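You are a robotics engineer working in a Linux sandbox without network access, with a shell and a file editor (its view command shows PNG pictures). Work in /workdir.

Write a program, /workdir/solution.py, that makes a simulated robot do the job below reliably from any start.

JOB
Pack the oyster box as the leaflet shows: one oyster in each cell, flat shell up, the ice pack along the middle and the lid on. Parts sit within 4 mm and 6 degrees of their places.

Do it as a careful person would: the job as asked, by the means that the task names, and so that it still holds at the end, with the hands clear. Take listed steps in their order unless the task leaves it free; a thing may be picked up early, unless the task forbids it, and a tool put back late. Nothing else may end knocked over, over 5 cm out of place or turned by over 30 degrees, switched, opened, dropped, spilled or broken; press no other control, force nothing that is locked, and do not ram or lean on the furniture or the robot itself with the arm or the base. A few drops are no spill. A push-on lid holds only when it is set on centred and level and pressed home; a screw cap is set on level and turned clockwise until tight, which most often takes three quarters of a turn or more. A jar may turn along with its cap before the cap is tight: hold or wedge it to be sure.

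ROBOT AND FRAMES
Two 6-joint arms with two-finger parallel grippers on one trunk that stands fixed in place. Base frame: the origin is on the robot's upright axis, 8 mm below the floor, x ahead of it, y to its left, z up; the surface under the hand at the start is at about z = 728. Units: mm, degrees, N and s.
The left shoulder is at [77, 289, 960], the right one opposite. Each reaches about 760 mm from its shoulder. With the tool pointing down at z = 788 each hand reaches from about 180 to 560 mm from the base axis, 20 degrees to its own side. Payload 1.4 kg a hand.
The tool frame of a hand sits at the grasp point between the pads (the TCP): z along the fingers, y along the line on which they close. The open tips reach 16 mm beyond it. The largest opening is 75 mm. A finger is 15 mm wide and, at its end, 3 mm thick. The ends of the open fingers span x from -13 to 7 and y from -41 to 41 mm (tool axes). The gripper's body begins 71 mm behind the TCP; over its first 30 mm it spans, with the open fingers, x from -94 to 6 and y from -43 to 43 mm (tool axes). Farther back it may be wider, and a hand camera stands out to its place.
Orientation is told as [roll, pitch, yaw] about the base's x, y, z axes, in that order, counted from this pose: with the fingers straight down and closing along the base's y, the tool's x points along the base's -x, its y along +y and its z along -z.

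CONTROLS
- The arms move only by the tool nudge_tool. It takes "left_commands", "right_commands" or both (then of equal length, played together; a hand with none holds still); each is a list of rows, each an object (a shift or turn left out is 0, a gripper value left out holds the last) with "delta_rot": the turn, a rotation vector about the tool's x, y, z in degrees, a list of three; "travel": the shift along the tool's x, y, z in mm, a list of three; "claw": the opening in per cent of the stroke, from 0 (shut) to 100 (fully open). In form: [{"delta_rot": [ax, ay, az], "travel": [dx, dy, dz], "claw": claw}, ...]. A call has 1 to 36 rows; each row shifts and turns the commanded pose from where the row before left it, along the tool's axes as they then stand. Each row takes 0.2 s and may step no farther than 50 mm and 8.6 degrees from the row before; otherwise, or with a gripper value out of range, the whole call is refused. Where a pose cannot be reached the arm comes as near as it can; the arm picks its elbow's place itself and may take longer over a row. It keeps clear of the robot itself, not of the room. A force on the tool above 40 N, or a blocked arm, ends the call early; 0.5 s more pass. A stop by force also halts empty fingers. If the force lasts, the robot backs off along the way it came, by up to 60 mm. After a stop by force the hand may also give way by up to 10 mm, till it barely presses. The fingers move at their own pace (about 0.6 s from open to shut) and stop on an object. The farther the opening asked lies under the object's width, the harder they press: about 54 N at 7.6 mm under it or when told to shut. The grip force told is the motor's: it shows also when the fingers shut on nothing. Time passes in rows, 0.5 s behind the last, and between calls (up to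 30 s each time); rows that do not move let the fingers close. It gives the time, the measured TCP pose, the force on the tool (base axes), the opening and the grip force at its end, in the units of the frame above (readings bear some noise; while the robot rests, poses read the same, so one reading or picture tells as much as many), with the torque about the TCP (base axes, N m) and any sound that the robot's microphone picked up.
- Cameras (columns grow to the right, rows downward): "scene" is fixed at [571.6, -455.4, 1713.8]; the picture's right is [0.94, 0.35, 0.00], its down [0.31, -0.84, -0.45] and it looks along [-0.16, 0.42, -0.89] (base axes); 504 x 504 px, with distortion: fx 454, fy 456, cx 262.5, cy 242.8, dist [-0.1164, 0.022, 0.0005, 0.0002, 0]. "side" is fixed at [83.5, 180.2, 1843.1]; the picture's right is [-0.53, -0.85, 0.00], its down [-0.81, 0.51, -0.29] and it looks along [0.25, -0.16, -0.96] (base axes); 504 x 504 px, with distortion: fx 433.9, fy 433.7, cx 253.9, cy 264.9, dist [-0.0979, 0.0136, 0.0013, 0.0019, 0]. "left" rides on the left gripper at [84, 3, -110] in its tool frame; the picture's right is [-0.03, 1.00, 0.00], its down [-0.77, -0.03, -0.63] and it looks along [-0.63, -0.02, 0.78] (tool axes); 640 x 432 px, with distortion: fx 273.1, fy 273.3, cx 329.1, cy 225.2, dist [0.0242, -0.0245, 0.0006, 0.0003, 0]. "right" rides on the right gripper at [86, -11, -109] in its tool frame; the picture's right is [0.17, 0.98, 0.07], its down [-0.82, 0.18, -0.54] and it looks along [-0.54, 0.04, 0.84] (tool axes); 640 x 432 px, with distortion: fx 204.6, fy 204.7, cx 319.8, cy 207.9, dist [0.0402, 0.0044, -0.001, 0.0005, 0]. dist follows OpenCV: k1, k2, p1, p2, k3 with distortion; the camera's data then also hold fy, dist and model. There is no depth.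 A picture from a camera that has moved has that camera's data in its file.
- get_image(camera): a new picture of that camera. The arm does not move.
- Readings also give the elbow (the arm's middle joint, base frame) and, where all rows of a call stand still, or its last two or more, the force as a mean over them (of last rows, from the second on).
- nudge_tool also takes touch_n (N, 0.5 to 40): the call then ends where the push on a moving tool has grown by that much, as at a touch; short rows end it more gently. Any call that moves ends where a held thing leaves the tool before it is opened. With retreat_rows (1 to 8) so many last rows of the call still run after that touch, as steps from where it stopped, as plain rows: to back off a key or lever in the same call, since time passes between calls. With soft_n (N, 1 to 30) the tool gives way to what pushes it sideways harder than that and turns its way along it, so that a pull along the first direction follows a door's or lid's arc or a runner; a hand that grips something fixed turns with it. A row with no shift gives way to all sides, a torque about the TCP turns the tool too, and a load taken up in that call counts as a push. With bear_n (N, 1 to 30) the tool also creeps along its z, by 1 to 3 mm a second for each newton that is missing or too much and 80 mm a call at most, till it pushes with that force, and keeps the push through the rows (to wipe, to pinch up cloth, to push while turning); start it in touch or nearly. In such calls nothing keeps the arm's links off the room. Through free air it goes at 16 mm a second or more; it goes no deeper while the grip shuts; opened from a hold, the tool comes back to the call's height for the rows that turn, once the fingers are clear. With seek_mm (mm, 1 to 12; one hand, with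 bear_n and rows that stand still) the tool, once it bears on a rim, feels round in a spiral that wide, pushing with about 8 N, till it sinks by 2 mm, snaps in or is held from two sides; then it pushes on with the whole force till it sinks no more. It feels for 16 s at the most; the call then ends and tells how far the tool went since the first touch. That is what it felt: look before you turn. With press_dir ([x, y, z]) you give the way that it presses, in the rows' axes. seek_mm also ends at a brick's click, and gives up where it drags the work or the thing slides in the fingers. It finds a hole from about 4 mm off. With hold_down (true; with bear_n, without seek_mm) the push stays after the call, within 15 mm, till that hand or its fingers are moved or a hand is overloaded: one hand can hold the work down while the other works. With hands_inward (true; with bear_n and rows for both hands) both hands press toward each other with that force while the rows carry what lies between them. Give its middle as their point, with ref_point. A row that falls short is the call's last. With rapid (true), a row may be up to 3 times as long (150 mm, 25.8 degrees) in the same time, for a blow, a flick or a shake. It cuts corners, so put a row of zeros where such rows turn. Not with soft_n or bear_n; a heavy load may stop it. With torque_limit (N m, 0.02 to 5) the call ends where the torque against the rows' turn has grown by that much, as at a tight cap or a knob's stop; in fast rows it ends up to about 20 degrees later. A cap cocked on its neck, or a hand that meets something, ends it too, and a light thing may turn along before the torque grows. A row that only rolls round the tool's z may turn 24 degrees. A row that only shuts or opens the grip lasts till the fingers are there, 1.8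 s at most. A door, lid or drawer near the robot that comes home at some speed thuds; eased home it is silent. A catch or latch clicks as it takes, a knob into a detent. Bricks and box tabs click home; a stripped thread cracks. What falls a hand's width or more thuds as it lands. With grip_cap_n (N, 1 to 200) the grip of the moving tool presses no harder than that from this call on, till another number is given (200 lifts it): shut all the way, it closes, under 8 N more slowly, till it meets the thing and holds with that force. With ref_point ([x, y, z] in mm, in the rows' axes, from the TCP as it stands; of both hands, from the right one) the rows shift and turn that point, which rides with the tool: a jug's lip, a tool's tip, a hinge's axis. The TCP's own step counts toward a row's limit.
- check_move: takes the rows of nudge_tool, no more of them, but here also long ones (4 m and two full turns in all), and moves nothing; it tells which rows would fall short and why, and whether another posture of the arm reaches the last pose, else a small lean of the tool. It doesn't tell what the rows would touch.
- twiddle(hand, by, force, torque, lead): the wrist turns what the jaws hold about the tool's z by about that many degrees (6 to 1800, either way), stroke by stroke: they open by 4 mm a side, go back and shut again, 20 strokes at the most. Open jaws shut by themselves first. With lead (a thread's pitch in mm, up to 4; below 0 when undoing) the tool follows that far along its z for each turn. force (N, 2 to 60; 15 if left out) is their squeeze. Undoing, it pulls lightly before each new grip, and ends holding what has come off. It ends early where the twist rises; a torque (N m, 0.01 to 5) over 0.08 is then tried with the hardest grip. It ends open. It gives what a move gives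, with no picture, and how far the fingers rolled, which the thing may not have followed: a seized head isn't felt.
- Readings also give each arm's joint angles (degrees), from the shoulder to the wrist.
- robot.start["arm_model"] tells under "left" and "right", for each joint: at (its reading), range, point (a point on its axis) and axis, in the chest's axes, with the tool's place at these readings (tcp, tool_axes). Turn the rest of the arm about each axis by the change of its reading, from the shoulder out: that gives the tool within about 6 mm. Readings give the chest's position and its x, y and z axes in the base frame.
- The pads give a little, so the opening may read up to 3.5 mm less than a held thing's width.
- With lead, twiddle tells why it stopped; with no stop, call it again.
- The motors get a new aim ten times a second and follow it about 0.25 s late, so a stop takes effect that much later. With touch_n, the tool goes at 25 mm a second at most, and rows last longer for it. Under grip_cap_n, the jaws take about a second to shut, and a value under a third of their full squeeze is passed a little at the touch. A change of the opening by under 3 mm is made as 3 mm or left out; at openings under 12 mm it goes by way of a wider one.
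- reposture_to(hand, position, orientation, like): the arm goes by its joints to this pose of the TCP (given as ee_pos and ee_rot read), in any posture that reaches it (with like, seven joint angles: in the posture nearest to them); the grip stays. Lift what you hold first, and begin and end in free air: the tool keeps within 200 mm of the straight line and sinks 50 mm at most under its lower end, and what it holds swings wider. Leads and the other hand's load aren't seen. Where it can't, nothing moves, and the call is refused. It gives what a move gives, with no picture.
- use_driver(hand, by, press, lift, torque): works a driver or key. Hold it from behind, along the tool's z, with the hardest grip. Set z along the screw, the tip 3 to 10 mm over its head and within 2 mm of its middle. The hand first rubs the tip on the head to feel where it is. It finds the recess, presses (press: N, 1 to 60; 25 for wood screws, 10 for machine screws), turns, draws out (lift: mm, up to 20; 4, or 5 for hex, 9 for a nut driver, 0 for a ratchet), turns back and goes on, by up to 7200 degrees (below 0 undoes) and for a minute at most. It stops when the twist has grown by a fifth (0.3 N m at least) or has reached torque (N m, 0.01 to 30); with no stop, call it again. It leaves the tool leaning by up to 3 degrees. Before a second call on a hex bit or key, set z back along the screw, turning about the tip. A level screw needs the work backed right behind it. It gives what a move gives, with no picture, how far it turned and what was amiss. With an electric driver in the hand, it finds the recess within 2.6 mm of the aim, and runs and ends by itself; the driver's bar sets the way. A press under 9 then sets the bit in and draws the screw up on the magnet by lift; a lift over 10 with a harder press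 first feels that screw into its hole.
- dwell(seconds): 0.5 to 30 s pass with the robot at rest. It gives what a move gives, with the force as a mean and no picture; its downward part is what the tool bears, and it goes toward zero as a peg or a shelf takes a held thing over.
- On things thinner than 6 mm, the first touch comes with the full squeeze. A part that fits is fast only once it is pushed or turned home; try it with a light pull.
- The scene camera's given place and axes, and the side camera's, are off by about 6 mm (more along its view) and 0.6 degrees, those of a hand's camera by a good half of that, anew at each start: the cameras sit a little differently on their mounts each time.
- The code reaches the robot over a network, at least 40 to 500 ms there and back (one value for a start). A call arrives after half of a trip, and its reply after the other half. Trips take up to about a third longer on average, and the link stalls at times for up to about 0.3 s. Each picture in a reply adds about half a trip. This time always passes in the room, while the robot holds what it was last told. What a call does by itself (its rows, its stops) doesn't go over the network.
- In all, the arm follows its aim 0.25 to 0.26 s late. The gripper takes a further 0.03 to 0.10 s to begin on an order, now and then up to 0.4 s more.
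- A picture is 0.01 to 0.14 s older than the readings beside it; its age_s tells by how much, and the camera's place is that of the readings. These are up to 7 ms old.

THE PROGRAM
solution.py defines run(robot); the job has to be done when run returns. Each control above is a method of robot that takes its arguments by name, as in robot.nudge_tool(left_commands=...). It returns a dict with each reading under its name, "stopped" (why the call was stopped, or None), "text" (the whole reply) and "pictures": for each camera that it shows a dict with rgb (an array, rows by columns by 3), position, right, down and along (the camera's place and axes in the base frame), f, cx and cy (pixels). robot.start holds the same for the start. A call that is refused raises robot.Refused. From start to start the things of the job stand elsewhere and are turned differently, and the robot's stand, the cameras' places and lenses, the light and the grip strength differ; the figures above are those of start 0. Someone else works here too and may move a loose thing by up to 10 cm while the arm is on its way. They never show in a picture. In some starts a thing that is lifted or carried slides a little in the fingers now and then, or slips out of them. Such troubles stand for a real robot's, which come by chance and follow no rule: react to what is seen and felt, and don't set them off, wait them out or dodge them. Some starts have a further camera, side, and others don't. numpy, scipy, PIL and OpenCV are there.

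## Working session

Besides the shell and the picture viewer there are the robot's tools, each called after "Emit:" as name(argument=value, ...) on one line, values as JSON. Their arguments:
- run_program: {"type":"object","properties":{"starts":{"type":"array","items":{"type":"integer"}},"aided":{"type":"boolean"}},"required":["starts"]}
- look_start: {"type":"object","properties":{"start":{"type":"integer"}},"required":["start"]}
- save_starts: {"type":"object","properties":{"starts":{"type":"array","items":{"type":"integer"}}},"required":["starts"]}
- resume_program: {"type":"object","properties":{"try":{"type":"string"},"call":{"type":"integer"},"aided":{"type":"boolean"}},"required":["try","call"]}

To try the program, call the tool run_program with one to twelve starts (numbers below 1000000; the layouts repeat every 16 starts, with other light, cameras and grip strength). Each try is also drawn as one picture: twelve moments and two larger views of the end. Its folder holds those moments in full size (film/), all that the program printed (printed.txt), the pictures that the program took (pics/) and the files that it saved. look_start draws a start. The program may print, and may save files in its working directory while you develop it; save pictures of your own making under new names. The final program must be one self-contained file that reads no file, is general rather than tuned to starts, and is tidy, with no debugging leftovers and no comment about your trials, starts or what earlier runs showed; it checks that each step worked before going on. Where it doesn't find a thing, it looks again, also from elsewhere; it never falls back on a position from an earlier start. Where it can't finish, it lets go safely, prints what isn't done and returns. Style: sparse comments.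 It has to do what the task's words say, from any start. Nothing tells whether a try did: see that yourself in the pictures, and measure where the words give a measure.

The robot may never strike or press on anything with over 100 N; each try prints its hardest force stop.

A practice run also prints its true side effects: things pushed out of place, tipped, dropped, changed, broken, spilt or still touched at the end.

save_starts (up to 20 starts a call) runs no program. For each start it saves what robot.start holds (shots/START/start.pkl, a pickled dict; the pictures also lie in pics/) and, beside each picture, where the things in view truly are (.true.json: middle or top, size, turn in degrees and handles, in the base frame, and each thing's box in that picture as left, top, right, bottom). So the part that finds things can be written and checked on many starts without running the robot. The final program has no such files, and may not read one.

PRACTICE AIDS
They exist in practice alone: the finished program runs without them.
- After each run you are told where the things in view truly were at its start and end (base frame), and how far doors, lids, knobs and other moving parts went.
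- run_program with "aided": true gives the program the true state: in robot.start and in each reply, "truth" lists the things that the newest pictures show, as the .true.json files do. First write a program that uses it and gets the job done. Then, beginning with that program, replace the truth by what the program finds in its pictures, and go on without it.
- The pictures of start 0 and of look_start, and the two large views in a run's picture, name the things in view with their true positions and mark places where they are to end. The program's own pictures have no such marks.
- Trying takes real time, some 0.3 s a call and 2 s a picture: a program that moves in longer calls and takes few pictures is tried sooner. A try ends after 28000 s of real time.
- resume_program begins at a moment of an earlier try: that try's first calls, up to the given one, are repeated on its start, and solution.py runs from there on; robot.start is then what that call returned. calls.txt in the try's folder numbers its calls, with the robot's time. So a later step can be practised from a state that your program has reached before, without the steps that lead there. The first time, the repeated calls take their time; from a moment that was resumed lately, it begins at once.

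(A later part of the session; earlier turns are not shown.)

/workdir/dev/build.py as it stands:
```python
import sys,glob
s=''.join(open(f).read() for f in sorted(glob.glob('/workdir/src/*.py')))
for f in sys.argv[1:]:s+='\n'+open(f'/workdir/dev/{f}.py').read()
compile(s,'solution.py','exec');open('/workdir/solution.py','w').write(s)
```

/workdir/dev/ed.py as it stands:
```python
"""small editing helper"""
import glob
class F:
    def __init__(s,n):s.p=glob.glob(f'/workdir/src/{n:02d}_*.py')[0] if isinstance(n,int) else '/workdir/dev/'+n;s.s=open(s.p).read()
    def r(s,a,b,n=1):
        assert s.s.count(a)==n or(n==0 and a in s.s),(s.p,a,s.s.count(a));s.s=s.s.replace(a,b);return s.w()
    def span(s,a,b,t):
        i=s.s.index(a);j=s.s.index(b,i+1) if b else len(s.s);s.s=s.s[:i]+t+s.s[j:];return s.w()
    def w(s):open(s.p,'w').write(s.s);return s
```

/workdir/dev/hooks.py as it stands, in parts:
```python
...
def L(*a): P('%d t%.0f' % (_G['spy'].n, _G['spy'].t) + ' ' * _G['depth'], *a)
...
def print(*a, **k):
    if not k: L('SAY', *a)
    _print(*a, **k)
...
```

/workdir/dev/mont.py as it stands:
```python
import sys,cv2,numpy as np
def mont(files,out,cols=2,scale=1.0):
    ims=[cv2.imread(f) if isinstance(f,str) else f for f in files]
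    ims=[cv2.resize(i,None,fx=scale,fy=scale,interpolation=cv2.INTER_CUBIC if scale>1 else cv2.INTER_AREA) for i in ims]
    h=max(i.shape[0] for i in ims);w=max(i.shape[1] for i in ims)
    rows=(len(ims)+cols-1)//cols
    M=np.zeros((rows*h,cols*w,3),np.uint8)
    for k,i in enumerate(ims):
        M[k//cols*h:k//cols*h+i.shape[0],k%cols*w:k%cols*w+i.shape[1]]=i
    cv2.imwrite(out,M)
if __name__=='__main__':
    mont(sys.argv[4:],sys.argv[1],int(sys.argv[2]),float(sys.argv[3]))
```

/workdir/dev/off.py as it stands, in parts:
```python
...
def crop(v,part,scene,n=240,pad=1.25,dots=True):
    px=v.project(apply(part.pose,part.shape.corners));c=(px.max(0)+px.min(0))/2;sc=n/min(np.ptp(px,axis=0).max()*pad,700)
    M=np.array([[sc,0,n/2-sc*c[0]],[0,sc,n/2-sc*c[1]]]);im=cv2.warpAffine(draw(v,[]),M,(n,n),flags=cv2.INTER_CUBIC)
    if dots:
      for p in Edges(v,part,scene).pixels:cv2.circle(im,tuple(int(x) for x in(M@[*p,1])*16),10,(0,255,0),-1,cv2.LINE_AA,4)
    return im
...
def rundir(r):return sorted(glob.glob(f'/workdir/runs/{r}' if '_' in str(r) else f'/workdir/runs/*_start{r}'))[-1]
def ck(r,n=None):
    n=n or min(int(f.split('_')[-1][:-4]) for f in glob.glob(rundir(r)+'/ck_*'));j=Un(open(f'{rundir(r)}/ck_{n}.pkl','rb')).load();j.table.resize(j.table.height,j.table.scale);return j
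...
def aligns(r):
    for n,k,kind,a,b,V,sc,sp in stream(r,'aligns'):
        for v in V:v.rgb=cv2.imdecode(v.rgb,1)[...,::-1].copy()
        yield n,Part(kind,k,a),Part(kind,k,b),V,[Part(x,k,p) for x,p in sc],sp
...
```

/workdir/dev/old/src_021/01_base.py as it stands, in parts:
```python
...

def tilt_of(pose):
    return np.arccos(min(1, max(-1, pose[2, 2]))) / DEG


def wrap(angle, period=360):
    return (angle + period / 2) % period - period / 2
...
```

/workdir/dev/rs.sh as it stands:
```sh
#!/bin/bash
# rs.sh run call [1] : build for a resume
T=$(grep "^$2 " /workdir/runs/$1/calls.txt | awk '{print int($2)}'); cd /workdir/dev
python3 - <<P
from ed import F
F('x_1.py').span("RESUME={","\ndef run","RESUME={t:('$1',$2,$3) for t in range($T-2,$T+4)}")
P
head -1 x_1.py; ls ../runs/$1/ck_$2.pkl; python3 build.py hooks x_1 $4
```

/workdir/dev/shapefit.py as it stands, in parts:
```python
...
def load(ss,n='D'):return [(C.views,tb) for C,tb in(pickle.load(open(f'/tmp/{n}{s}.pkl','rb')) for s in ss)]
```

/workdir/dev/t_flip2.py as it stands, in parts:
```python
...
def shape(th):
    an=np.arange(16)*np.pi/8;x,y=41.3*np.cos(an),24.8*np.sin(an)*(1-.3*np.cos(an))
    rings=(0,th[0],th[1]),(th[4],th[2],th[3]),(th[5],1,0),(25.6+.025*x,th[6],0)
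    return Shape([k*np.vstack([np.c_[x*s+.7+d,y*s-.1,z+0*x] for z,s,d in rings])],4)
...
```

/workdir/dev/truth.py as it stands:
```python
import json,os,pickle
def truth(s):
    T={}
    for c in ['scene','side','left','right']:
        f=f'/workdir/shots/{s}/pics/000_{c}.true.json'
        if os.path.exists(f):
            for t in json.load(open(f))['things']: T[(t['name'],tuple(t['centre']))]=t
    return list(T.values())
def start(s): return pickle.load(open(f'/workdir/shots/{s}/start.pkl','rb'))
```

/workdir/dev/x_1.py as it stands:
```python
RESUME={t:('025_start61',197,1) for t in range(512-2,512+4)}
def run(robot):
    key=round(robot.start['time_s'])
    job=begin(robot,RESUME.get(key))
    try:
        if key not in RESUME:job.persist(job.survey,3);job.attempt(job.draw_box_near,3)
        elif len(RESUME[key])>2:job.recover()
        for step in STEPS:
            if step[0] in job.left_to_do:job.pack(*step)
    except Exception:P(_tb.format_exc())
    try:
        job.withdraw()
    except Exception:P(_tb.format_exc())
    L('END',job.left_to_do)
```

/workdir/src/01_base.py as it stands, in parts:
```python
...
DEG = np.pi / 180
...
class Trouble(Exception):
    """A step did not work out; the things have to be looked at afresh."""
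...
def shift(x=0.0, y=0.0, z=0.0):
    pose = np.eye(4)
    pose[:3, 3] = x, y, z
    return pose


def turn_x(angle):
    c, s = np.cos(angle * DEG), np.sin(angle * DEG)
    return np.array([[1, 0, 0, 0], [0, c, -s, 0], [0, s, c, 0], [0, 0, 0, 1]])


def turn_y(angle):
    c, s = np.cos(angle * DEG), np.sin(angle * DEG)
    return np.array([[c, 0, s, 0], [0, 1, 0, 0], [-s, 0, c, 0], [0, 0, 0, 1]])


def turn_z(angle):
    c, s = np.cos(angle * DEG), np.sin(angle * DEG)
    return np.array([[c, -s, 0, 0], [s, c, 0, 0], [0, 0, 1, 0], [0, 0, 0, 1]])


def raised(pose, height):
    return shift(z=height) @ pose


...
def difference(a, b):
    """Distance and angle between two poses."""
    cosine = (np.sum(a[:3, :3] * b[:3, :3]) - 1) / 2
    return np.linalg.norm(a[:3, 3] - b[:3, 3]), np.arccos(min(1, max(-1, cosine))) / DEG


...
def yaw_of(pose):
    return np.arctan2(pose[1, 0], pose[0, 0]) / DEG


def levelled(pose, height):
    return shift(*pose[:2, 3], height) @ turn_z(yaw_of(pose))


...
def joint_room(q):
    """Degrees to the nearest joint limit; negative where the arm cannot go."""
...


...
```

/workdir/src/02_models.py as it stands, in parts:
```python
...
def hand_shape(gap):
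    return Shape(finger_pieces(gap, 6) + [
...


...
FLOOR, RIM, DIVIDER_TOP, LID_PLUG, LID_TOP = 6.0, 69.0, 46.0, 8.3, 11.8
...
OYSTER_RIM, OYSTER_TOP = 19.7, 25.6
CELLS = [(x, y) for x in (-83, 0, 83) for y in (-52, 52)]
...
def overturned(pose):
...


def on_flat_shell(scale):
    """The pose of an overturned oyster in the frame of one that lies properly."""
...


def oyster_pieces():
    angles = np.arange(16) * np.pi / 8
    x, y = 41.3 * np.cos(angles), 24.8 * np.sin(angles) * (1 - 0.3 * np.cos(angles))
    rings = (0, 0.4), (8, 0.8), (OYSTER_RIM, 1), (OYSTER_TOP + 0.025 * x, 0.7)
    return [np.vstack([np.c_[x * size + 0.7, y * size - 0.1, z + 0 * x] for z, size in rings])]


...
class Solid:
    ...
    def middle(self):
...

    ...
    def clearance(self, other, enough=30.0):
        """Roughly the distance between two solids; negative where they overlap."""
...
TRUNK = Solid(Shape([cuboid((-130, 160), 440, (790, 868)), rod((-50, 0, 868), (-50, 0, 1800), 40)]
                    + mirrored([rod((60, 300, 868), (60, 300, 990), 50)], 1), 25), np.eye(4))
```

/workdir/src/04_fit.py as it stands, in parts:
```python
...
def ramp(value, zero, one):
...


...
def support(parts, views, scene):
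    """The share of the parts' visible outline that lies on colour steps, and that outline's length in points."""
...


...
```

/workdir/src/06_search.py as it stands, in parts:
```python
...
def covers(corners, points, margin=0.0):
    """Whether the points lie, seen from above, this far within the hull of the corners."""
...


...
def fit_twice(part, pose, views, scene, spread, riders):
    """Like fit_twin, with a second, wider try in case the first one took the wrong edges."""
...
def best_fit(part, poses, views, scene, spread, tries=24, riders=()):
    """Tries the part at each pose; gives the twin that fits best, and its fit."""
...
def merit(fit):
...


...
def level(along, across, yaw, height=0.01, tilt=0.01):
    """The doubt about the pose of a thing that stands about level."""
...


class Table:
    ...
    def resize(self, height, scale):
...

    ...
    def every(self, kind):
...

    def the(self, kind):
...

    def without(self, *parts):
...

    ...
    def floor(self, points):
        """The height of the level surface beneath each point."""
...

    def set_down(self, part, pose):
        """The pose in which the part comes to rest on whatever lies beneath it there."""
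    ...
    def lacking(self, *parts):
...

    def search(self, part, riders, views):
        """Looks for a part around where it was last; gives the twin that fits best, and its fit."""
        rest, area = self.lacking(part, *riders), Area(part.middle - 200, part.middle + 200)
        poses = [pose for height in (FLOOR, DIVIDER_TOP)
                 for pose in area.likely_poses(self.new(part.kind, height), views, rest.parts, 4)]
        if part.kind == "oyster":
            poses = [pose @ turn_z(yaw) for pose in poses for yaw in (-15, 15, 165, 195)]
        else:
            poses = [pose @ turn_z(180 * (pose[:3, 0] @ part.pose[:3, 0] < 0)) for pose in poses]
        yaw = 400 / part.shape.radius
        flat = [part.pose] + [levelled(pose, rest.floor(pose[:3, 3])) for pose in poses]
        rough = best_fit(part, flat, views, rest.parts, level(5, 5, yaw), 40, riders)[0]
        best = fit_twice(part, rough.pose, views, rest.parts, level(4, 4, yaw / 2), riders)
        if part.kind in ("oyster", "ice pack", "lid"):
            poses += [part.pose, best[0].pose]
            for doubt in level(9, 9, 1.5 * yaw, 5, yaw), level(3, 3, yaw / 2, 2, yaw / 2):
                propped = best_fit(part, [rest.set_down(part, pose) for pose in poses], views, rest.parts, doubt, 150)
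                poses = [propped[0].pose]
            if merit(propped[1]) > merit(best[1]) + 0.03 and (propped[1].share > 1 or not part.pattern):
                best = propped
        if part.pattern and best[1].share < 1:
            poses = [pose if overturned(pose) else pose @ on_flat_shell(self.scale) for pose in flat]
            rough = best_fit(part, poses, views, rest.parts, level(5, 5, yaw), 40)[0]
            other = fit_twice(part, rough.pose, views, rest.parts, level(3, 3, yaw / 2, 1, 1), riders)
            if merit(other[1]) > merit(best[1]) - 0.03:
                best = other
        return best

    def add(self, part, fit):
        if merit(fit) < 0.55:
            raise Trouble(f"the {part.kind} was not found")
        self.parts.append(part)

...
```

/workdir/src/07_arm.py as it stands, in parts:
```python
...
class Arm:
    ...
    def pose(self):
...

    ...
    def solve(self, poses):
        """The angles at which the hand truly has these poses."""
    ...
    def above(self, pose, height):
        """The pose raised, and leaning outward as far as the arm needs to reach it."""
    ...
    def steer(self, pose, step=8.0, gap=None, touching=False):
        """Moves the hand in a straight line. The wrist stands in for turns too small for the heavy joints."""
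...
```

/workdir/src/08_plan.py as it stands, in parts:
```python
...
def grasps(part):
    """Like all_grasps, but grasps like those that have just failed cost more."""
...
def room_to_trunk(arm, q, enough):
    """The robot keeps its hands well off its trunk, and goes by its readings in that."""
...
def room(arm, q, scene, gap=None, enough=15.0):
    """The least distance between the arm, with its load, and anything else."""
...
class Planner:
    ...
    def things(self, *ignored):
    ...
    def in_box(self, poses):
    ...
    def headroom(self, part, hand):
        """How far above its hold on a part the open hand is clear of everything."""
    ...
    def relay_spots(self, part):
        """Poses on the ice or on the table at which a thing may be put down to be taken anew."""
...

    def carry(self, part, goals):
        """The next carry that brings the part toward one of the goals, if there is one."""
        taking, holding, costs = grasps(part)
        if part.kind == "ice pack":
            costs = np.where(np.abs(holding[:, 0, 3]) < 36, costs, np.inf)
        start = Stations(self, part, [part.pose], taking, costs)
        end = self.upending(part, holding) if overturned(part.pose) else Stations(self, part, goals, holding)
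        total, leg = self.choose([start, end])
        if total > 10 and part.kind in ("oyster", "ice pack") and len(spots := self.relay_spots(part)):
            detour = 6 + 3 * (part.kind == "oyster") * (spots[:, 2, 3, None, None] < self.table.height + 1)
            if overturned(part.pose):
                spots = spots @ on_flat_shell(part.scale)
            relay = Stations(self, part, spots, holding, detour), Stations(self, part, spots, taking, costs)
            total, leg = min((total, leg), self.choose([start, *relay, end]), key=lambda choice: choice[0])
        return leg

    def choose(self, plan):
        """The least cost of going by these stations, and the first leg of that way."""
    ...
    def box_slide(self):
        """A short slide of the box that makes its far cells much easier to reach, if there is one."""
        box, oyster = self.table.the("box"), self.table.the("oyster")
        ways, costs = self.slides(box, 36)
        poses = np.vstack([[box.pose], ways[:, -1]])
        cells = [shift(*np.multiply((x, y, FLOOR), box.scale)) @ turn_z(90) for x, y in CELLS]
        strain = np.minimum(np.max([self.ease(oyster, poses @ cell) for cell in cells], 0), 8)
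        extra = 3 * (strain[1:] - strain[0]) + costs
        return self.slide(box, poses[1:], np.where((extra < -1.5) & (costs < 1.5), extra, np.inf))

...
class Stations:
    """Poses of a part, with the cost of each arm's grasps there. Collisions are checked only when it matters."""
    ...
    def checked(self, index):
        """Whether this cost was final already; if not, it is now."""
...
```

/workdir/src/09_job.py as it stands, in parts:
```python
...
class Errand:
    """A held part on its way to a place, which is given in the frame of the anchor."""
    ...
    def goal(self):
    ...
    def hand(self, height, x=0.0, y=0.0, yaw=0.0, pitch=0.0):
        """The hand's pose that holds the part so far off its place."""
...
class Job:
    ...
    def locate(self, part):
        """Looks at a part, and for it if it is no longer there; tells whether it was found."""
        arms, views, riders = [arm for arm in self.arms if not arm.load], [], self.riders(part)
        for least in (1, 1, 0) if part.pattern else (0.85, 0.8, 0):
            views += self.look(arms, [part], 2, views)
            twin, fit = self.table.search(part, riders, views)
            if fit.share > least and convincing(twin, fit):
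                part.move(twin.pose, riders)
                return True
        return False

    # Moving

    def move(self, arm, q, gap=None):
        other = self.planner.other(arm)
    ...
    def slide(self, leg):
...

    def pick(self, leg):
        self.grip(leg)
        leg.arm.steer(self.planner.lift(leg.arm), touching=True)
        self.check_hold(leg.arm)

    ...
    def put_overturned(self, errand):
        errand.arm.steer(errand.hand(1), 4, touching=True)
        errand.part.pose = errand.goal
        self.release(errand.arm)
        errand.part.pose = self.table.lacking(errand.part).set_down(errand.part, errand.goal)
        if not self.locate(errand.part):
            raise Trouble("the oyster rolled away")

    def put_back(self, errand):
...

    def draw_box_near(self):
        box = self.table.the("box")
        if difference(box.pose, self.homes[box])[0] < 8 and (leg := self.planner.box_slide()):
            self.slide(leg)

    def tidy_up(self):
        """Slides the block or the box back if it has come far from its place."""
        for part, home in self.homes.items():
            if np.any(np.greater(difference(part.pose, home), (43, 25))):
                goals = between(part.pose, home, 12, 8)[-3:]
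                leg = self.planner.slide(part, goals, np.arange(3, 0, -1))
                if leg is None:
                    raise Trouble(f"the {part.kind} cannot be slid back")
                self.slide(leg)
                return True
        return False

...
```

```bash
cd /workdir/dev; export OMP_NUM_THREADS=1 OPENBLAS_NUM_THREADS=1; cat t_drop.py t_flip2.py | head -60; python3 - <<'E'
from ed import F
F(2).r('''def oyster_pieces():''','''def on_side(scale, side):
    return shift(z=19.5 * scale) @ turn_x(-55 * side) @ turn_z(10 * side) @ shift(z=-OYSTER_TOP / 2 * scale)


def oyster_pieces():''')
F(6).r('''        flat = [part.pose] + [levelled(pose, rest.floor(pose[:3, 3])) for pose in poses]
        rough = best_fit(part, flat, views,''','''        flat = [levelled(pose, rest.floor(pose[:3, 3])) for pose in poses]
        rough = best_fit(part, [part.pose] + flat, views,''')
F(6).span('''        if part.pattern and best[1].share < 1:''','''
    def add(self''','''        if part.pattern and (best[1].share < 1 or tilt_of(best[0].pose) > 12):
            return rest.however_fallen(best, flat, views)
        return best

    def however_fallen(self, upright, poses, views):
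        """Weighs the fit of an upright oyster against that of one on its flat shell or on its side."""
        def evidence(found):
            twin, fit = found
            return merit(support([twin], views, self.parts)) + 0.12 * (fit.share > 1) + 0.03 * overturned(twin.pose)

        part, choices = upright[0], [upright]
        for attitude in on_flat_shell(self.scale), on_side(self.scale, 1), on_side(self.scale, -1):
            rough = best_fit(part, poses @ attitude, views, self.parts, level(5, 5, 9), 40)[0]
            choices.append(fit_twice(part, rough.pose, views, self.parts, level(3, 3, 4.5, 1, 1), ()))
        return max(choices, key=evidence)
''')
F(1).r('''def levelled(''','''def tilt_of(pose):
    return np.arccos(np.clip(pose[2, 2], -1, 1)) / DEG


def levelled(''')
E
cat > t_side.py <<'E'
from off import *
r='027_start61';j=ck(r,418);tb=j.table;p=j.part;p0=p.pose
for a in j.arms:a.load=None;a.q=a.aim=a.home;a.reply['%s_finger_gap'%a.side]=75
N=list(map(int,sys.argv[1].split(',')))
A={n:(a,V) for n,a,b,V,sc,sp in aligns(r) if n in N};ims=[]
for n in N:
    p.pose=p0;t=time.time()
    tw,fit=tb.search(p,[],A[n][1]);print(n,len(A[n][1]),tw.middle,round(yaw_of(tw.pose)),round(tilt_of(tw.pose)),tw.pose[:2,2],'%.2f %.0f'%fit,'%.2f'%support([tw],A[n][1],tb.without(p))[0],'%.0f s'%(time.time()-t),flush=True)
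    ims+=[crop(v,tw,tb.without(p),200,1.3) for v in A[n][1][:2]]
mont(ims,sys.argv[2],6)
E
python3 t_side.py 111,115,119,124 /workdir/v/a.png & python3 t_side.py 128,136,163,167,194 /workdir/v/b.png; wait
```

```text
from off import *
r='017_start45';j=ck(r,488);tb=j.table;lid=tb.the('lid')
A={n:(a,V) for n,a,b,V,sc,sp in aligns(r) if 177<=n<=183 and a.kind=='lid'}
for n,(a,V) in A.items():
    lid.pose=tb.lacking(lid).set_down(lid,A[177][0].pose);t=time.time()
    tw,fit=tb.search(lid,[],V);print(n,len(V),to_twist(lid.pose),to_twist(tw.pose),tw.middle,fit,'%.1f s'%(time.time()-t))
from off import *
r='025_start61';j=ck(r,197);tb=j.table;p=j.part;k=tb.scale
V=[v for n,a,b,VV,sc,sp in aligns(r) if n in(48,50,57,59,64,66,69) for v in VV]
sc=tb.without(p);P0=shift(391.3,124,tb.height)@turn_z(147)@on_flat_shell(k)
def shape(th):
    an=np.arange(16)*np.pi/8;x,y=41.3*np.cos(an),24.8*np.sin(an)*(1-.3*np.cos(an))
    rings=(0,th[0],th[1]),(th[4],th[2],th[3]),(th[5],1,0),(25.6+.025*x,th[6],0)
    return Shape([k*np.vstack([np.c_[x*s+.7+d,y*s-.1,z+0*x] for z,s,d in rings])],4)
def score(th,show=False):
    q=p.at(P0);q.shape=shape(th);tot=0;L=0;ims=[];align(q,V,sc,level(2,2,2,.3,1),1);P=q.pose;F=[]
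    for v in V:
        q.pose=P;F.append(align(q,[v],sc,level(1,1,.3,.5),1).share);e=Edges(v,q,sc).search(4);vo=e.nearest(1.5)[1]
        tot+=(np.minimum(2*vo,1)*e.length)[e.outline].sum();L+=e.length[e.outline].sum()
        if show:ims.append(crop(v,q,sc,210,1.2))
    if show:mont(ims[:12],'/workdir/v/a.png',6);print(np.array(F),to_twist(inverse(P0)@P))
    return tot/L
th=np.array([.4,0,.8,0,8,19.7,.7]);st=np.array([.06,2,.04,1.5,1.5,1,.06]);best=score(th);print(best)
for it in range(4):
    for i in range(7):
        for s in(1,-1):
            t=th.copy();t[i]+=s*st[i];b=score(t)
            if b>best+.002:th,best=t,b;break
    print(th,best)
score(th,True)
111 2 [418.02 -43.95 741.26] 147 55 [0.43 0.69] 0.75 93 0.75 69 s
128 4 [408.01 -47.27 751.9 ] 127 56 [0.62 0.55] 1.65 100 0.65 69 s
136 2 [409.57 -47.35 753.2 ] 125 56 [0.65 0.51] 1.87 100 0.69 66 s
115 4 [410.61 -49.4  755.42] 128 55 [0.56 0.6 ] 1.68 100 0.54 71 s
163 2 [409.37 -48.09 749.22] 127 56 [0.61 0.55] 0.89 91 0.89 60 s
119 6 [409.13 -50.63 752.46] 128 55 [0.56 0.6 ] 1.67 100 0.73 69 s
167 4 [415.08 -41.67 743.62] 118 0 [-0.  0.] 1.62 100 0.51 32 s
124 2 [410.24 -48.36 746.82] 125 54 [0.6  0.54] 0.79 112 0.79 68 s
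194 2 [412.82 -47.   751.01] 145 54 [0.33 0.74] 0.82 107 0.82 64 s
```

```bash
cd /workdir/dev; export OMP_NUM_THREADS=1 OPENBLAS_NUM_THREADS=1; python3 - <<'E'
from ed import F
F(6).span('''        if part.pattern and (best[1].share < 1 or''','''
    def add(self''','''        return rest.however_fallen(best, flat, views) if part.pattern else best

    def however_fallen(self, found, poses, views):
        """Weighs a doubtful fit of an oyster against those of one that lies on its flat shell or on its side."""
        def evidence(twin, fit):
            rings = max(0, fit.share - 1)
            return merit(support([twin], views, self.parts)) + 0.2 * rings + 0.03 * overturned(twin.pose)

        part, choices = found[0], [found]
        if found[1].share > 1 and (covers(self.the("box").corners, part.middle) or evidence(*found) > 0.8):
            return found
        for attitude in on_flat_shell(self.scale), on_side(self.scale, 1), on_side(self.scale, -1):
            rough = best_fit(part, poses @ attitude, views, self.parts, level(5, 5, 9), 40)[0]
            choices.append(fit_twice(part, rough.pose, views, self.parts, level(3, 3, 4.5, 1, 1), ()))
        return max(choices, key=lambda choice: evidence(*choice))
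''')
F(8).r('''    def carry(self, part, goals):''','''    def stroke(self, oyster):
        """The arm and the two poses of its hand between which the fingertips roll an oyster off its side."""
        facing = np.arctan2(-oyster.pose[0, 2], oyster.pose[1, 2]) / DEG
        frame = shift(*oyster.middle[:2], self.table.floor(oyster.middle) + 17) @ turn_z(facing)
        taking, _, costs = grasps(oyster)
        ends = frame @ [shift(y=22), shift(y=-25)]
        leg = self.choose([Stations(self, oyster, [pose], taking, costs) for pose in ends])[1]
        if leg is None:
            raise Trouble("no hand can roll the oyster off its side")
        return leg.arm, ends @ leg.taking

    def carry(self, part, goals):''')
F(9).r('''    def pick(self, leg):''','''    def roll_upright(self, oyster):
        self.part = oyster
        arm, (first, last) = self.planner.stroke(oyster)
        self.move(arm, arm.solve(arm.above(first, self.planner.headroom(oyster, first))), 4)
        for pose in first, last, arm.above(last, self.planner.headroom(oyster, last)):
            arm.steer(pose, 4, touching=True)
        self.find_again(oyster)

    def find_again(self, oyster):
        oyster.pose = self.table.lacking(oyster).set_down(oyster, oyster.pose)
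        if not self.locate(oyster):
            raise Trouble("the oyster rolled away")

    def pick(self, leg):''')
F(9).r('''        errand.part.pose = self.table.lacking(errand.part).set_down(errand.part, errand.goal)
        if not self.locate(errand.part):
            raise Trouble("the oyster rolled away")
''','''        self.find_again(errand.part)
''')
F(9).r('''                return False
            leg = next(filter''','''                return False
            if fallen := [part for part in parts if part.kind == "oyster" and 45 < tilt_of(part.pose) < 90]:
                self.roll_upright(fallen[0])
                return True
            leg = next(filter''')
E
grep -E "^(614|615|616) " ../runs/027_start61/calls.txt; head -3 ../runs/027_start61/calls.txt; grep -E "^(417|418|419) " ../runs/027_start61/texts.txt | cut -c1-120
```

```text
614 2734.7 s nudge_tool
615 2734.7 s get_image
616 2741.0 s nudge_tool
1 0.8 s reposture_to
2 1.6 s reposture_to
3 4.5 s nudge_tool
417 nudge_tool {'right_commands': 6} real 1.8 time_s: 1393.5 | left_ee_pos: [318.2, 482.0, 991.2] | left_ee_rot: [-0.3, 
418 get_image {'camera': 'right'} real 0.5 taken
419 nudge_tool {'right_commands': 16} real 15.1 time_s: 1427.4 | left_ee_pos: [318.2, 482.0, 991.2] | left_ee_rot: [-0.3
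```

```bash
cd /workdir/dev; sed -n '194,201p;392,398p' ../runs/027_start61/calls.txt; grep -n "139[0-9]\.. s" ../runs/027_start61/calls.txt; wc -l ../runs/027_start61/calls.txt; tail -1 ../runs/027_start61/texts.txt | cut -c1-80; ls ../runs/027_start61 | tr '\n' ' '
```

```text
194 505.8 s nudge_tool
195 508.0 s nudge_tool
196 511.7 s nudge_tool
197 512.4 s reposture_to
198 513.4 s nudge_tool
199 518.8 s nudge_tool
200 518.9 s get_image
201 524.5 s nudge_tool
392 1277.1 s nudge_tool
393 1277.2 s get_image
394 1279.2 s nudge_tool
395 1279.3 s get_image
396 1281.0 s nudge_tool
397 1283.2 s nudge_tool
398 1284.6 s nudge_tool
415:415 1390.0 s nudge_tool
416:416 1390.0 s get_image
417:417 1393.5 s nudge_tool
418:418 1393.6 s get_image
921 ../runs/027_start61/calls.txt
921 nudge_tool {'right_commands': 26} real 16.3 time_s: 5260.7 | left_ee_pos: [3
aligns.pkl calls.txt ck_197.pkl ck_215.pkl ck_244.pkl ck_265.pkl ck_293.pkl ck_321.pkl ck_335.pkl ck_354.pkl ck_390.pkl ck_418.pkl ck_442.pkl ck_464.pkl ck_489.pkl ck_505.pkl ck_538.pkl ck_568.pkl ck_598.pkl ck_601.pkl ck_623.pkl ck_627.pkl ck_661.pkl ck_681.pkl ck_683.pkl ck_717.pkl ck_752.pkl ck_783.pkl ck_815.pkl ck_850.pkl ck_872.pkl ck_888.pkl film film.png follow.pkl out.txt pics printed.txt solution.py texts.txt truth.pkl 
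```

```bash
cd /workdir/dev; ./rs.sh 027_start61 418 1
```

```text
RESUME={t:('027_start61',418,1) for t in range(1393-2,1393+4)}
../runs/027_start61/ck_418.pkl
```

Emit:
resume_program(try="027_start61", call=418, aided=true)

```text
start 61: the program ran to its end; ended at 3300 s after 308 calls; force stops 0; side effects: none; picture: runs/028_start61/film.png
truly, at the start (base frame, mm): oyster box middle [306.0, 250.0, 754.0], turned 8.0 degrees; long divider middle [317.0, 570.0, 740.0], turned -80.0 degrees; short divider middle [371.0, 572.0, 748.0], turned 103.0 degrees; short divider middle [405.0, 580.0, 748.0], turned 103.0 degrees; cupped oyster middle [399.0, -18.0, 743.0], turned -68.0 degrees; cupped oyster middle [440.0, -67.0, 743.0], turned 129.0 degrees; cupped oyster middle [471.0, -123.0, 743.0], turned -57.0 degrees; cupped oyster middle [309.0, -21.0, 743.0], turned -107.0 degrees; cupped oyster middle [342.0, -105.0, 743.0], turned 27.0 degrees; cupped oyster middle [350.0, -201.0, 743.0], turned 99.0 degrees; ice pack middle [565.0, -28.0, 730.0], turned 95.0 degrees; box lid middle [171.0, 579.0, 735.0], turned -81.0 degrees; divider block middle [371.0, 572.0, 731.0], turned -77.0 degrees; ice pan middle [385.0, -90.0, 730.0], turned -68.0 degrees; leaflet middle [668.0, 237.0, 845.0], turned -72.0 degrees
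truly, at the end (base frame, mm): oyster box middle [302.0, 248.0, 754.0], turned 9.0 degrees; long divider middle [302.0, 248.0, 745.0], turned -171.0 degrees; short divider middle [263.0, 242.0, 745.0], turned -81.0 degrees; short divider middle [340.0, 254.0, 745.0], turned -81.0 degrees; cupped oyster middle [372.0, 309.0, 738.0], turned 9.0 degrees; cupped oyster middle [293.0, 298.0, 738.0], turned 12.0 degrees; cupped oyster middle [232.0, 188.0, 738.0], turned 9.0 degrees; cupped oyster middle [309.0, 199.0, 738.0], turned 10.0 degrees; cupped oyster middle [387.0, 212.0, 738.0], turned 11.0 degrees; cupped oyster middle [350.0, -201.0, 743.0], turned 99.0 degrees; ice pack middle [565.0, -28.0, 730.0], turned 95.0 degrees; box lid middle [171.0, 579.0, 735.0], turned -81.0 degrees; divider block middle [370.0, 572.0, 731.0], turned -77.0 degrees; yellow gift tin middle [571.0, -703.0, 732.0], turned 33.0 degrees
Trying again: no hand can bring the oyster to its place.
Trying again: no hand can bring the oyster to its place.
Trying again: no hand can bring the oyster to its place.
Trying again: no hand can bring the oyster to its place.
Trying again: no hand can bring the oyster to its place.
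Trying again: no hand can bring the oyster to its place.
Trying again: no hand can bring the oyster to its place.
Trying again: no hand can bring the oyster to its place.
Trying again: no hand can bring the oyster to its place.
Trying again: no hand can bring the oyster to its place.
Trying again: no hand can bring the oyster to its place.
Trying again: no hand can bring the oyster to its place.
Trying again: no hand can bring the oyster to its place.
Trying again: no hand can bring the oyster to its place.
Trying again: no hand can bring the oyster to its place.
Trying again: no hand can bring the oyster to its place.
Trying again: no hand can bring the oyster to its place.
Trying again: no hand can bring the oyster to its place.
Trying again: no hand can bring the oyster to its place.
Trying again: no hand can bring the oyster to its place.
Trying again: no hand can bring the oyster to its place.
Trying again: no hand can bring the oyster to its place.
Trying again: no hand can bring the oyster to its place.
Trying again: no hand can bring the oyster to its place.
```

```bash
cd /workdir/dev; export OMP_NUM_THREADS=1 OPENBLAS_NUM_THREADS=1; grep -E "SEARCH|SAY|GRIP|RELEASE" ../runs/028_start61/out.txt | head -14 | cut -c1-110; ls ../runs/028_start61 | grep ck | tr '\n' ' '; cat > t61.py <<'E'
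from off import *
import re
r='028_start61';n=sorted(int(f.split('_')[-1][:-4]) for f in glob.glob(rundir(r)+'/ck_*'))[5];j=ck(r,n);tb=j.table;pl=j.planner;box=tb.the('box')
for p in tb.parts:print(p.kind,p.middle.round(),round(yaw_of(p.pose)),round(tilt_of(p.pose)))
p=min(tb.every('oyster'),key=lambda p:p.middle[1])
taking,holding,costs=grasps(p)
s=Stations(pl,p,[p.pose],taking,costs);print('start',s.costs.min((0,2)))
for x,y in CELLS:
  for yaw in(90,-90):
    g=box.pose@shift(*np.multiply((x,y,FLOOR),tb.scale))@turn_z(yaw)
    e=Stations(pl,p,[g],holding);a=np.isfinite(e.costs).sum((0,2))
    if x<0 and y>0 or x>0 and y<0:
      for i in zip(*np.nonzero(np.isfinite(e.costs))):e.checked(i)
      print(g[:3,3].round(),yaw,a,np.isfinite(e.costs).sum((0,2)),e.costs.min((0,2)))
E
python3 t61.py
```

```text
424 t1417    SEARCH box [301. 249. 721.] 0.96 1391
430 t1443    SEARCH oyster [425. 128. 721.] 1.91 100
430 t1443  GRIP left oyster [425. 128. 721.] x-8 p5 r4 to [309. 200. 726.]
458 t1533   RELEASE [ 0.2 -1.5 -1.1  1.3  0.2 -0.2]
463 t1541 SAY Trying again: no hand can bring the oyster to its place.
470 t1572    SEARCH box [302. 249. 721.] 0.96 1497
474 t1588    SEARCH oyster [ 350. -202.  731.] 1.96 100
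474 t1588 SAY Trying again: no hand can bring the oyster to its place.
480 t1641    SEARCH box [301. 249. 721.] 0.95 1580
486 t1665    SEARCH oyster [ 352. -201.  731.] 1.93 100
486 t1665 SAY Trying again: no hand can bring the oyster to its place.
492 t1720    SEARCH box [301. 248. 721.] 0.95 1775
497 t1742    SEARCH oyster [ 352. -201.  731.] 1.83 100
497 t1742 SAY Trying again: no hand can bring the oyster to its place.
ck_418.pkl ck_430.pkl ck_463.pkl ck_474.pkl ck_486.pkl ck_497.pkl ck_508.pkl ck_522.pkl ck_533.pkl ck_543.pkl ck_554.pkl ck_566.pkl ck_578.pkl ck_592.pkl ck_603.pkl ck_615.pkl ck_626.pkl ck_638.pkl ck_649.pkl ck_662.pkl ck_671.pkl ck_681.pkl ck_693.pkl ck_703.pkl ck_714.pkl ck_725.pkl lid [170. 579. 734.] 99 0
box [301. 248. 753.] 9 0
ice pack [566. -28. 729.] 95 0
leaflet [671. 239. 845.] -71 0
oyster [370. 308. 739.] -81 0
oyster [293. 296. 739.] -80 0
oyster [386. 211. 739.] -79 0
oyster [ 352. -201.  744.] 9 0
oyster [308. 197. 739.] -81 0
oyster [232. 185. 739.] -81 0
long divider [301. 248. 745.] -171 0
short divider [263. 241. 745.] 99 0
short divider [340. 254. 745.] 99 0
block [371. 571. 731.] -78 0
pan [387. -90. 730.] 22 0
start [3.88 0.29]
[215. 284. 726.] 90 [157  19] [0 0] [inf inf]
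[215. 284. 726.] -90 [158  14] [0 0] [inf inf]
[387. 212. 726.] 90 [190  12] [17  2] [3.23 6.08]
[387. 212. 726.] -90 [198   8] [23  3] [2.98 9.1 ]
```

```bash
cd /workdir/dev; export OMP_NUM_THREADS=1 OPENBLAS_NUM_THREADS=1; cat > t61.py <<'E'
from off import *
r='028_start61';j=ck(r,508);tb=j.table;pl=j.planner;box=tb.the('box')
p=min(tb.every('oyster'),key=lambda p:p.middle[1]);print(tb.scale,tb.height)
taking,holding,costs=grasps(p);arm=j.arms[0];sc=pl.things(p);gap=51.5*tb.scale+6
g=box.pose@shift(*np.multiply((-83,52,FLOOR),tb.scale))@turn_z(-90)
R=[]
for h in holding:
    H=g@h;q=arm.solve(H)
    if joint_room(q)>-5:
        hs=Solid(hand_shape(round(gap)),H)
        R.append((min(hs.clearance(o,6) for o in sc),room_to_trunk(arm,q,20),room_to_trunk(arm,arm.solve(raised(H,35)),20),room(arm,q,sc,gap,6),joint_room(q),joint_room(arm.solve(raised(H,35))),np.arcsin(h[2,0])/DEG,np.arcsin(h[2,1])/DEG,q[5]))
R=np.array(R);print(R[np.argsort(-np.minimum(R[:,2],R[:,3]))[:14]].round(1))
E
python3 t61.py; cat tp.sh; sed -n 1,60p t_plan2.py
```

```text
0.950097941121138 720.6683000029536
[[ -4.   -4.4  -4.3  -4.4  19.   20.8   0.  -12.  -71.2]
 [ -4.9  -1.9  -1.8  -4.9  22.6  23.9   9.8 -12.  -64.2]
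 [ -4.9  -3.1  -2.7  -4.9  20.6  22.2   4.9 -12.  -67.6]
 [ -5.6  -1.5  -1.5  -5.6  24.8  25.8  14.7 -12.  -60.9]
 [ -3.8  -5.7  -5.8  -5.7  17.7  19.7  -4.9 -12.  -74.9]
 [ -5.3  -6.3  -6.1  -6.3  21.6  22.8  14.9  -8.  -58.9]
 [ -6.4  -5.4  -5.   -6.4  24.3  25.1  19.8  -8.  -55.5]
 [ -4.4  -6.6  -5.8  -6.6   1.7   1.8 -29.3  12.  112.3]
 [ -3.6  -7.1  -6.6  -7.1  16.7  18.8  -9.8 -12.  -78.8]
 [ -4.   -7.5  -7.   -7.5  19.3  20.8   9.9  -8.  -62.3]
 [ -7.5  -2.6  -1.9  -7.5  27.2  27.8  19.5 -12.  -57.8]
 [ -8.3  -3.1  -2.7  -8.3  29.8  30.   24.4 -12.  -54.7]
 [ -3.7  -8.4  -8.   -8.4  16.   18.2 -14.7 -12.  -83. ]
 [ -4.2  -8.5  -8.2  -8.5   6.3   6.3 -24.4  12.  107.7]]
(python3 t_plan.py 16 17 18 19 20 21 22 23 > /tmp/a.txt 2>&1 & python3 t_plan.py 24 25 26 27 28 29 30 31 > /tmp/b.txt 2>&1; wait); cat /tmp/a.txt /tmp/b.txt | python3 -c "
import sys,re
for l in sys.stdin:
    p=l.strip().split('| ');print(l[:2],' | '.join(re.sub(' +',' ',x) for x in p if re.search('BOX|slide|FAIL|p-?(3|4)\\\\d|^t |Error',x))[:330])"
from off import *
def desc(g):
    z=g[:3,2];return 'x%.0f p%.0f r%.0f'%(apply(g,PAD)[0],np.arcsin(g[2,0])/DEG,np.arcsin(g[2,1])/DEG)
def G(kind,k,xs,ps,rs):
    h=GRIPS[kind].height
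    return np.array([shift(x*k,0,h*k+.05*abs(p))@turn_x(r)@turn_z(w)@turn_y(p)@DOWN@inverse(shift(*PAD)) for x in xs for p in ps for r in rs for w in(0,180)])
for s,kind in[(17,'oyster'),(26,'oyster'),(27,'oyster'),(18,'ice pack'),(20,'ice pack'),(23,'ice pack')]:
    C,tb=pickle.load(open(f'/tmp/G{s}.pkl','rb'));pl=Planner(C.arms,tb);k=tb.scale;box=tb.the('box')
    for a in C.arms:a.q=a.aim=a.home
    tb.the('long').pose=box.pose@shift(z=6*k)
    for p,x in zip(tb.every('short'),(-41,41)):p.pose=box.pose@shift(x*k,0,6*k)@turn_z(90)
    p=tb.the(kind)
    if kind=='oyster':g=G(kind,k,[-8],range(-40,41,5),range(-16,17,4));X=[box.pose@shift(x*k,y*k,6*k)@turn_z(w) for x,y in CELLS for w in(90,-90)]
    else:g=G(kind,k,[-50,-25,0,25,50],range(-50,51,5),range(-18,19,6));X=[p.pose,box.pose@shift(z=46*k)]
    print(s)
    for x in X:
        R=[]
        for a in C.arms:
            q=a.solve(x@g);q2=a.solve(raised(x,pl.rise(x))@g)
            for i in np.flatnonzero(joint_room(q)>1):R.append((a,i,q[i],joint_room(q2[i])>2))
        if len(R)>130:continue
        R=sorted([(round(room(a,q,pl.things(p),GRIPS[kind].width*k+6,6),1),a.side[0],desc(g[i]),int(ok)) for a,i,q,ok in R])[::-1]
        print('  ',x[:2,3].round(),len(R),*['%s %s %s %s;'%r for r in R[:7]])
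```

```bash
cd /workdir/dev; export OMP_NUM_THREADS=1 OPENBLAS_NUM_THREADS=1; cat t_plan.py; cat > t_tr.py <<'E'
from off import *
for s in range(16,32):
    C,tb=pickle.load(open(f'/tmp/G{s}.pkl','rb'));pl=Planner(C.arms,tb);k=tb.scale;box=tb.the('box')
    for a in C.arms:a.q=a.aim=a.home
    tb.resize(tb.height,k)
    tb.the('long').pose=box.pose@shift(z=6*k)
    for p,x in zip(tb.every('short'),(-41,41)):p.pose=box.pose@shift(x*k,0,6*k)@turn_z(90)
    p=tb.the('oyster');taking,holding,costs=grasps(p);arm=C.arms[0];sc=pl.things(p);gap=51.5*k+6
    g=min([box.pose@shift(x*k,y*k,6*k) for x,y in CELLS],key=lambda g:g[0,3]);o=[]
    for w in(90,-90):
      b=-99
      for h in holding:
        H=g@turn_z(w)@h;q=arm.solve(H)
        if joint_room(q)>3 and g[0,3]<250:b=max(b,min(room(arm,q,sc,gap,6),room_to_trunk(arm,arm.solve(raised(H,35)),6)))
      o.append(round(b,1))
    print(s-16,'%.2f'%k,box.pose[:2,3].round(),g[:2,3].round(),o)
E
python3 t_tr.py
```

```text
from off import *
def desc(g):
    z=g[:3,2];return 'x%.0f p%.0f r%.0f'%(apply(g,PAD)[0],np.arcsin(g[2,0])/DEG,np.arcsin(g[2,1])/DEG)
for s in map(int,sys.argv[1:]):
    C,tb=pickle.load(open(f'/tmp/G{s}.pkl','rb'));tb.resize(tb.height,tb.scale);tb.surely_top=np.vstack([p.corners for p in tb.parts]);pl=Planner(C.arms,tb);k=tb.scale;box=tb.the('box');t=time.time()
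    for a in C.arms:a.q=a.aim=a.home
    def go(p,places):
        goals=[box.pose@x for x in places]
        print(p.kind[:2],end=':')
        for n in range(4):
            l=pl.carry(p,goals)
            if not l or l.strain>6:
                S=pl.slides_into_reach(p)
                for m in S:print('slide',m.part.kind,desc(m.taking),(m.goal-m.part.pose)[:2,3],round(wrap(yaw_of(m.goal)-yaw_of(m.part.pose))),end=',');m.part.move(m.goal,tb.riders(m.part))
                if S:continue
                if not l:print('FAIL',end=' ');p.pose=goals[0];return
            X=l.goal;print(l.arm.side[0].upper(),desc(l.taking),end=',' if X[2,3]>tb.height+1 else 'T,');p.pose=X
            if pl.in_box(X):break
        print(end='| ')
    both=lambda x,y,z,w=0:[shift(x*k,y*k,z*k)@turn_z(w+a) for a in(0,180)]
    print(s,end=' ')
    l=pl.box_slide()
    if l:print('BOX',l.arm.side,desc(l.taking),(l.goal-l.part.pose)[:2,3],round(wrap(yaw_of(l.goal)-yaw_of(l.part.pose))),end=' | ');box.move(l.goal)
    go(tb.the('long'),both(0,0,FLOOR))
    for p,x in zip(tb.every('short'),(-41,41)):go(p,both(x,0,FLOOR,90))
    O=tb.every('oyster');tk,hd,base=all_grasps('oyster',k);S=pl.reach_costs(O[0],np.array([o.pose for o in O]),tk)+base;R=[]
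    for w in(90,-90):
        cells=np.array([shift(x*k,y*k,FLOOR*k)@turn_z(w) for x,y in CELLS]);E=pl.reach_costs(O[0],box.pose@cells,hd)
        c=np.minimum((S[:,None]+E).min((2,3)),8+(E+base).min((1,2)).clip(0,50));i,j=linear_sum_assignment(c);R.append((c[i,j].sum(),c[i,j],cells[j]))
    _,c,cells=min(R,key=lambda r:r[0])
    for i in np.argsort(c):go(O[i],[cells[i]])
    go(tb.the('ice pack'),both(0,0,DIVIDER_TOP));go(tb.the('lid'),both(0,0,RIM-LID_PLUG));print('t %.0f'%(time.time()-t),flush=True)
0 1.01 [400.  89.] [306.  59.] [-99, -99]
1 1.05 [464.  82.] [374. 132.] [-99, -99]
2 0.98 [417. 124.] [366.  43.] [-99, -99]
3 0.98 [339. 255.] [248. 287.] [np.float64(-0.1), np.float64(-0.1)]
4 1.00 [473. 135.] [385.  92.] [-99, -99]
5 0.94 [358. 324.] [298. 393.] [-99, -99]
6 0.93 [438. 140.] [356. 178.] [-99, -99]
7 1.06 [406. 243.] [312. 286.] [-99, -99]
8 0.94 [366. 101.] [280. 133.] [-99, -99]
9 0.96 [326. 129.] [245. 176.] [np.float64(-0.6), np.float64(-0.6)]
10 0.93 [488.  54.] [400.  28.] [-99, -99]
11 1.02 [485.  72.] [422. 149.] [-99, -99]
12 0.95 [344. 244.] [292. 321.] [-99, -99]
13 0.95 [311. 251.] [226. 289.] [np.float64(-2.0), np.float64(-3.2)]
14 1.03 [447. 106.] [347.  91.] [-99, -99]
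15 0.95 [333. 234.] [246. 266.] [np.float64(-0.4), np.float64(-0.5)]
```

```bash
cd /workdir/dev; export OMP_NUM_THREADS=1 OPENBLAS_NUM_THREADS=1; python3 - <<'E'
from ed import F
F(8).r('''that makes its far cells much easier to reach, if there is one."""''','''that brings its cells well within reach and clear of the trunk, if one is needed."""''')
F(8).r('''        extra = 3 * (strain[1:]''','''        strain += 6 * ramp((poses[:, None] @ cells)[..., 0, 3].min(1) - TRUNK.shape.high[0], 80, 55)
        extra = 3 * (strain[1:]''')
F(9).r('''            if leg is None:
                raise Trouble(f"no hand can bring''','''            if leg is None and self.shift_box():
                return True
            if leg is None:
                raise Trouble(f"no hand can bring''')
F(9).span('''    def draw_box_near(self):''','''    def tidy_up''','''    def shift_box(self):
        leg = self.planner.box_slide()
        if leg:
            self.slide(leg)
        return bool(leg)

    def prepare_box(self):
        box = self.table.the("box")
        if difference(box.pose, self.homes[box])[0] < 8:
            self.shift_box()

''')
F(9).r('job.draw_box_near','job.prepare_box')
F('x_1.py').r('job.draw_box_near','job.prepare_box')
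E
(python3 t_plan.py 29 19 17 & python3 t_plan.py 31 25 28; wait) | cut -c1-400
```

```text
29 BOX left x0 p0 r0 [ 24. -12.] 0 | lo:L x0 p0 r0,| sh:L x-21 p0 r0,| sh:L x-21 p-5 r0,| oy:L x-8 p-10 r0,| oy:L x-8 p-10 r4,| oy:L x-8 p-10 r-4,| oy:R x-8 p-15 r4,| oy:L x-8 p-10 r-4,| oy:R x-8 p0 r0,L x-8 p0 r-4,| ic:L x-21 p-34 r12,| li:L x14 p0 r0,| t 59
19 lo:L x0 p0 r0,| sh:L x-22 p0 r0,| sh:L x-22 p-5 r0,| oy:L x-8 p-10 r0,| oy:L x-8 p0 r4,| oy:L x-8 p-10 r4,| oy:L x-8 p-5 r-4,| oy:R x-8 p-15 r4,| oy:L x-8 p-20 r0,| ic:slide ice pack x22 p-35 r0 [-60. -48.] 0,L x0 p-30 r4,| li:L x0 p0 r0,| t 17
31 lo:L x0 p0 r0,| sh:L x-21 p-5 r0,| sh:L x-21 p-5 r0,| oy:L x-8 p0 r0,| oy:L x-8 p-5 r4,| oy:L x-8 p-5 r4,| oy:L x-8 p-10 r0,| oy:R x-8 p-15 r4,| oy:R x-8 p0 r0,L x-8 p0 r-4,| ic:R x21 p-35 r8,| li:L x0 p0 r0,| t 79
17 BOX left x0 p-5 r0 [-24.  24.] -16 | lo:L x15 p5 r4,| sh:slide lid x0 p0 r0 [-60.  12.] 0,slide block x79 p-15 r0 [-96. -24.] 0,L x-23 p-5 r0,| sh:L x23 p5 r0,| oy:R x-8 p0 r4,| oy:R x-8 p-15 r0,| oy:L x-8 p-5 r-4,| oy:L x-8 p-20 r0,| oy:R x-8 p0 r0,L x-8 p0 r-4,| oy:R x-8 p-25 r-4,| ic:R x23 p-20 r4,| li:L x0 p-5 r0,| t 26
25 lo:L x0 p0 r0,| sh:L x-21 p0 r0,| sh:L x-21 p0 r0,| oy:L x-8 p-5 r4,| oy:R x-8 p-5 r0,| oy:R x-8 p15 r0,R x-8 p-5 r4,| oy:R x-8 p24 r-12,L x-8 p-5 r4,| oy:R x-8 p-15 r4,| oy:R x-8 p20 r0,L x-8 p-5 r0,| ic:R x0 p-10 r0,| li:L x0 p0 r4,| t 33
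28 lo:L x0 p-10 r0,| sh:L x21 p-15 r0,| sh:L x21 p-15 r0,| oy:L x-8 p-10 r4,| oy:L x-8 p-15 r0,| oy:R x-8 p0 r0,L x-8 p0 r-4,| oy:R x-8 p-5 r0,L x-8 p0 r-4,| oy:R x-8 p0 r0,L x-8 p0 r0,| oy:R x-8 p-5 r0,L x-8 p0 r4,| ic:R x-21 p-30 r-8,| li:L x0 p0 r0,| t 30
```

```bash
cd /workdir/dev; cat > x_5.py <<'E'

def _upset(job,part,how):
    pl=job.planner;taking,holding,costs=grasps(part);k=part.scale
    if how=='over':stands=[shift(42*e*k,0,2)@turn_y(108*e)@shift(*-k*np.r_[42*e,0,OYSTER_RIM]) for e in(1,-1)]
    else:stands=[shift(z=7)@on_side(k,s) for s in(1,-1)]
    poses=(pl.relay_spots(part)[:500,None]@stands).reshape(-1,4,4)
    slant=np.arccos(-poses[:,2,:3]@holding[:,:3,2].T)/DEG
    c=np.where(slant<70,(slant/30)**2,np.inf)+5*(poses[:,2,3,None]<np.median(poses[:,2,3])-3)
    leg=pl.choose([Stations(pl,part,[part.pose],taking,costs),Stations(pl,part,poses,holding,c[:,None])])[1]
    L('UPSET',how,leg and leg.goal[:3,3])
    if not leg:return
    e=job.errand=Errand(leg,TRUNK);job.pick(leg);job.move(e.arm,e.arm.solve(e.hand(50)));job.put_overturned(e)
_adv=Job.advance;_todo=['over','side','over','side'];_done=[]
def _advance(s,parts,slots):
    free=[p for p in parts if p.kind=='oyster' and not s.planner.in_box(p.pose)]
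    if free and _todo and all(tilt_of(p.pose)<20 for p in free) and not any(a.load for a in s.arms):
        _upset(s,free[0],_todo.pop(0));return True
    return _adv(s,parts,slots)
Job.advance=_advance
STEPS=STEPS[:3]
E
for r in 025_start64 025_start66; do grep -E "GRIP.*oyster" ../runs/$r/out.txt | cut -c1-90 | tail -2; done
```

```text
332 t888  GRIP right oyster [ 227. -264.  738.] x-8 p15 r0 to [ 280. -100.  738.]
354 t945  GRIP left oyster [280. -99. 738.] x-8 p-5 r-4 to [330. 168. 733.]
470 t1197  GRIP right oyster [ 434. -209.  736.] x-8 p-5 r0 to [ 380. -100.  736.]
492 t1242  GRIP left oyster [ 381. -102.  736.] x-8 p0 r4 to [366. 206. 732.]
```

```bash
cd /workdir/dev; ./rs.sh 025_start64 332 "" x_5
```

```text
RESUME={t:('025_start64',332,) for t in range(888-2,888+4)}
../runs/025_start64/ck_332.pkl
```

Emit:
resume_program(try="025_start64", call=332, aided=true)

```text
start 64: the program ran to its end; ended at 1159 s after 81 calls; force stops 0; side effects: none; picture: runs/029_start64/film.png
truly, at the start (base frame, mm): oyster box middle [394.0, 88.0, 763.0], turned 166.0 degrees; long divider middle [554.0, 348.0, 757.0], turned -101.0 degrees; short divider middle [590.0, 341.0, 757.0], turned 79.0 degrees; short divider middle [625.0, 334.0, 757.0], turned 79.0 degrees; cupped oyster middle [371.0, -134.0, 752.0], turned 101.0 degrees; cupped oyster middle [352.0, -214.0, 752.0], turned 51.0 degrees; cupped oyster middle [311.0, -285.0, 752.0], turned 19.0 degrees; cupped oyster middle [283.0, -98.0, 752.0], turned 19.0 degrees; cupped oyster middle [249.0, -181.0, 752.0], turned 19.0 degrees; cupped oyster middle [227.0, -263.0, 752.0], turned -131.0 degrees; ice pack middle [560.0, -279.0, 737.0], turned 97.0 degrees; box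 lid middle [406.0, 375.0, 743.0], turned -104.0 degrees; ice pan middle [302.0, -196.0, 738.0], turned -110.0 degrees; divider block middle [590.0, 341.0, 739.0], turned -101.0 degrees
truly, at the end (base frame, mm): oyster box middle [397.0, 96.0, 763.0], turned 166.0 degrees; long divider middle [398.0, 96.0, 754.0], turned 166.0 degrees; short divider middle [438.0, 86.0, 754.0], turned -104.0 degrees; short divider middle [357.0, 106.0, 754.0], turned 76.0 degrees; cupped oyster middle [464.0, 23.0, 747.0], turned 165.0 degrees; cupped oyster middle [303.0, 63.0, 747.0], turned 166.0 degrees; cupped oyster middle [385.0, 45.0, 747.0], turned 166.0 degrees; cupped oyster middle [410.0, 146.0, 747.0], turned 165.0 degrees; cupped oyster middle [491.0, 125.0, 747.0], turned 165.0 degrees; cupped oyster middle [329.0, 168.0, 747.0], turned 165.0 degrees; ice pack middle [560.0, -279.0, 737.0], turned 97.0 degrees; box lid middle [406.0, 375.0, 743.0], turned -104.0 degrees; ice pan middle [302.0, -196.0, 738.0], turned -110.0 degrees; divider block middle [591.0, 341.0, 739.0], turned -101.0 degrees; yellow gift tin middle [187.0, -786.0, 739.0], turned -13.0 degrees
```

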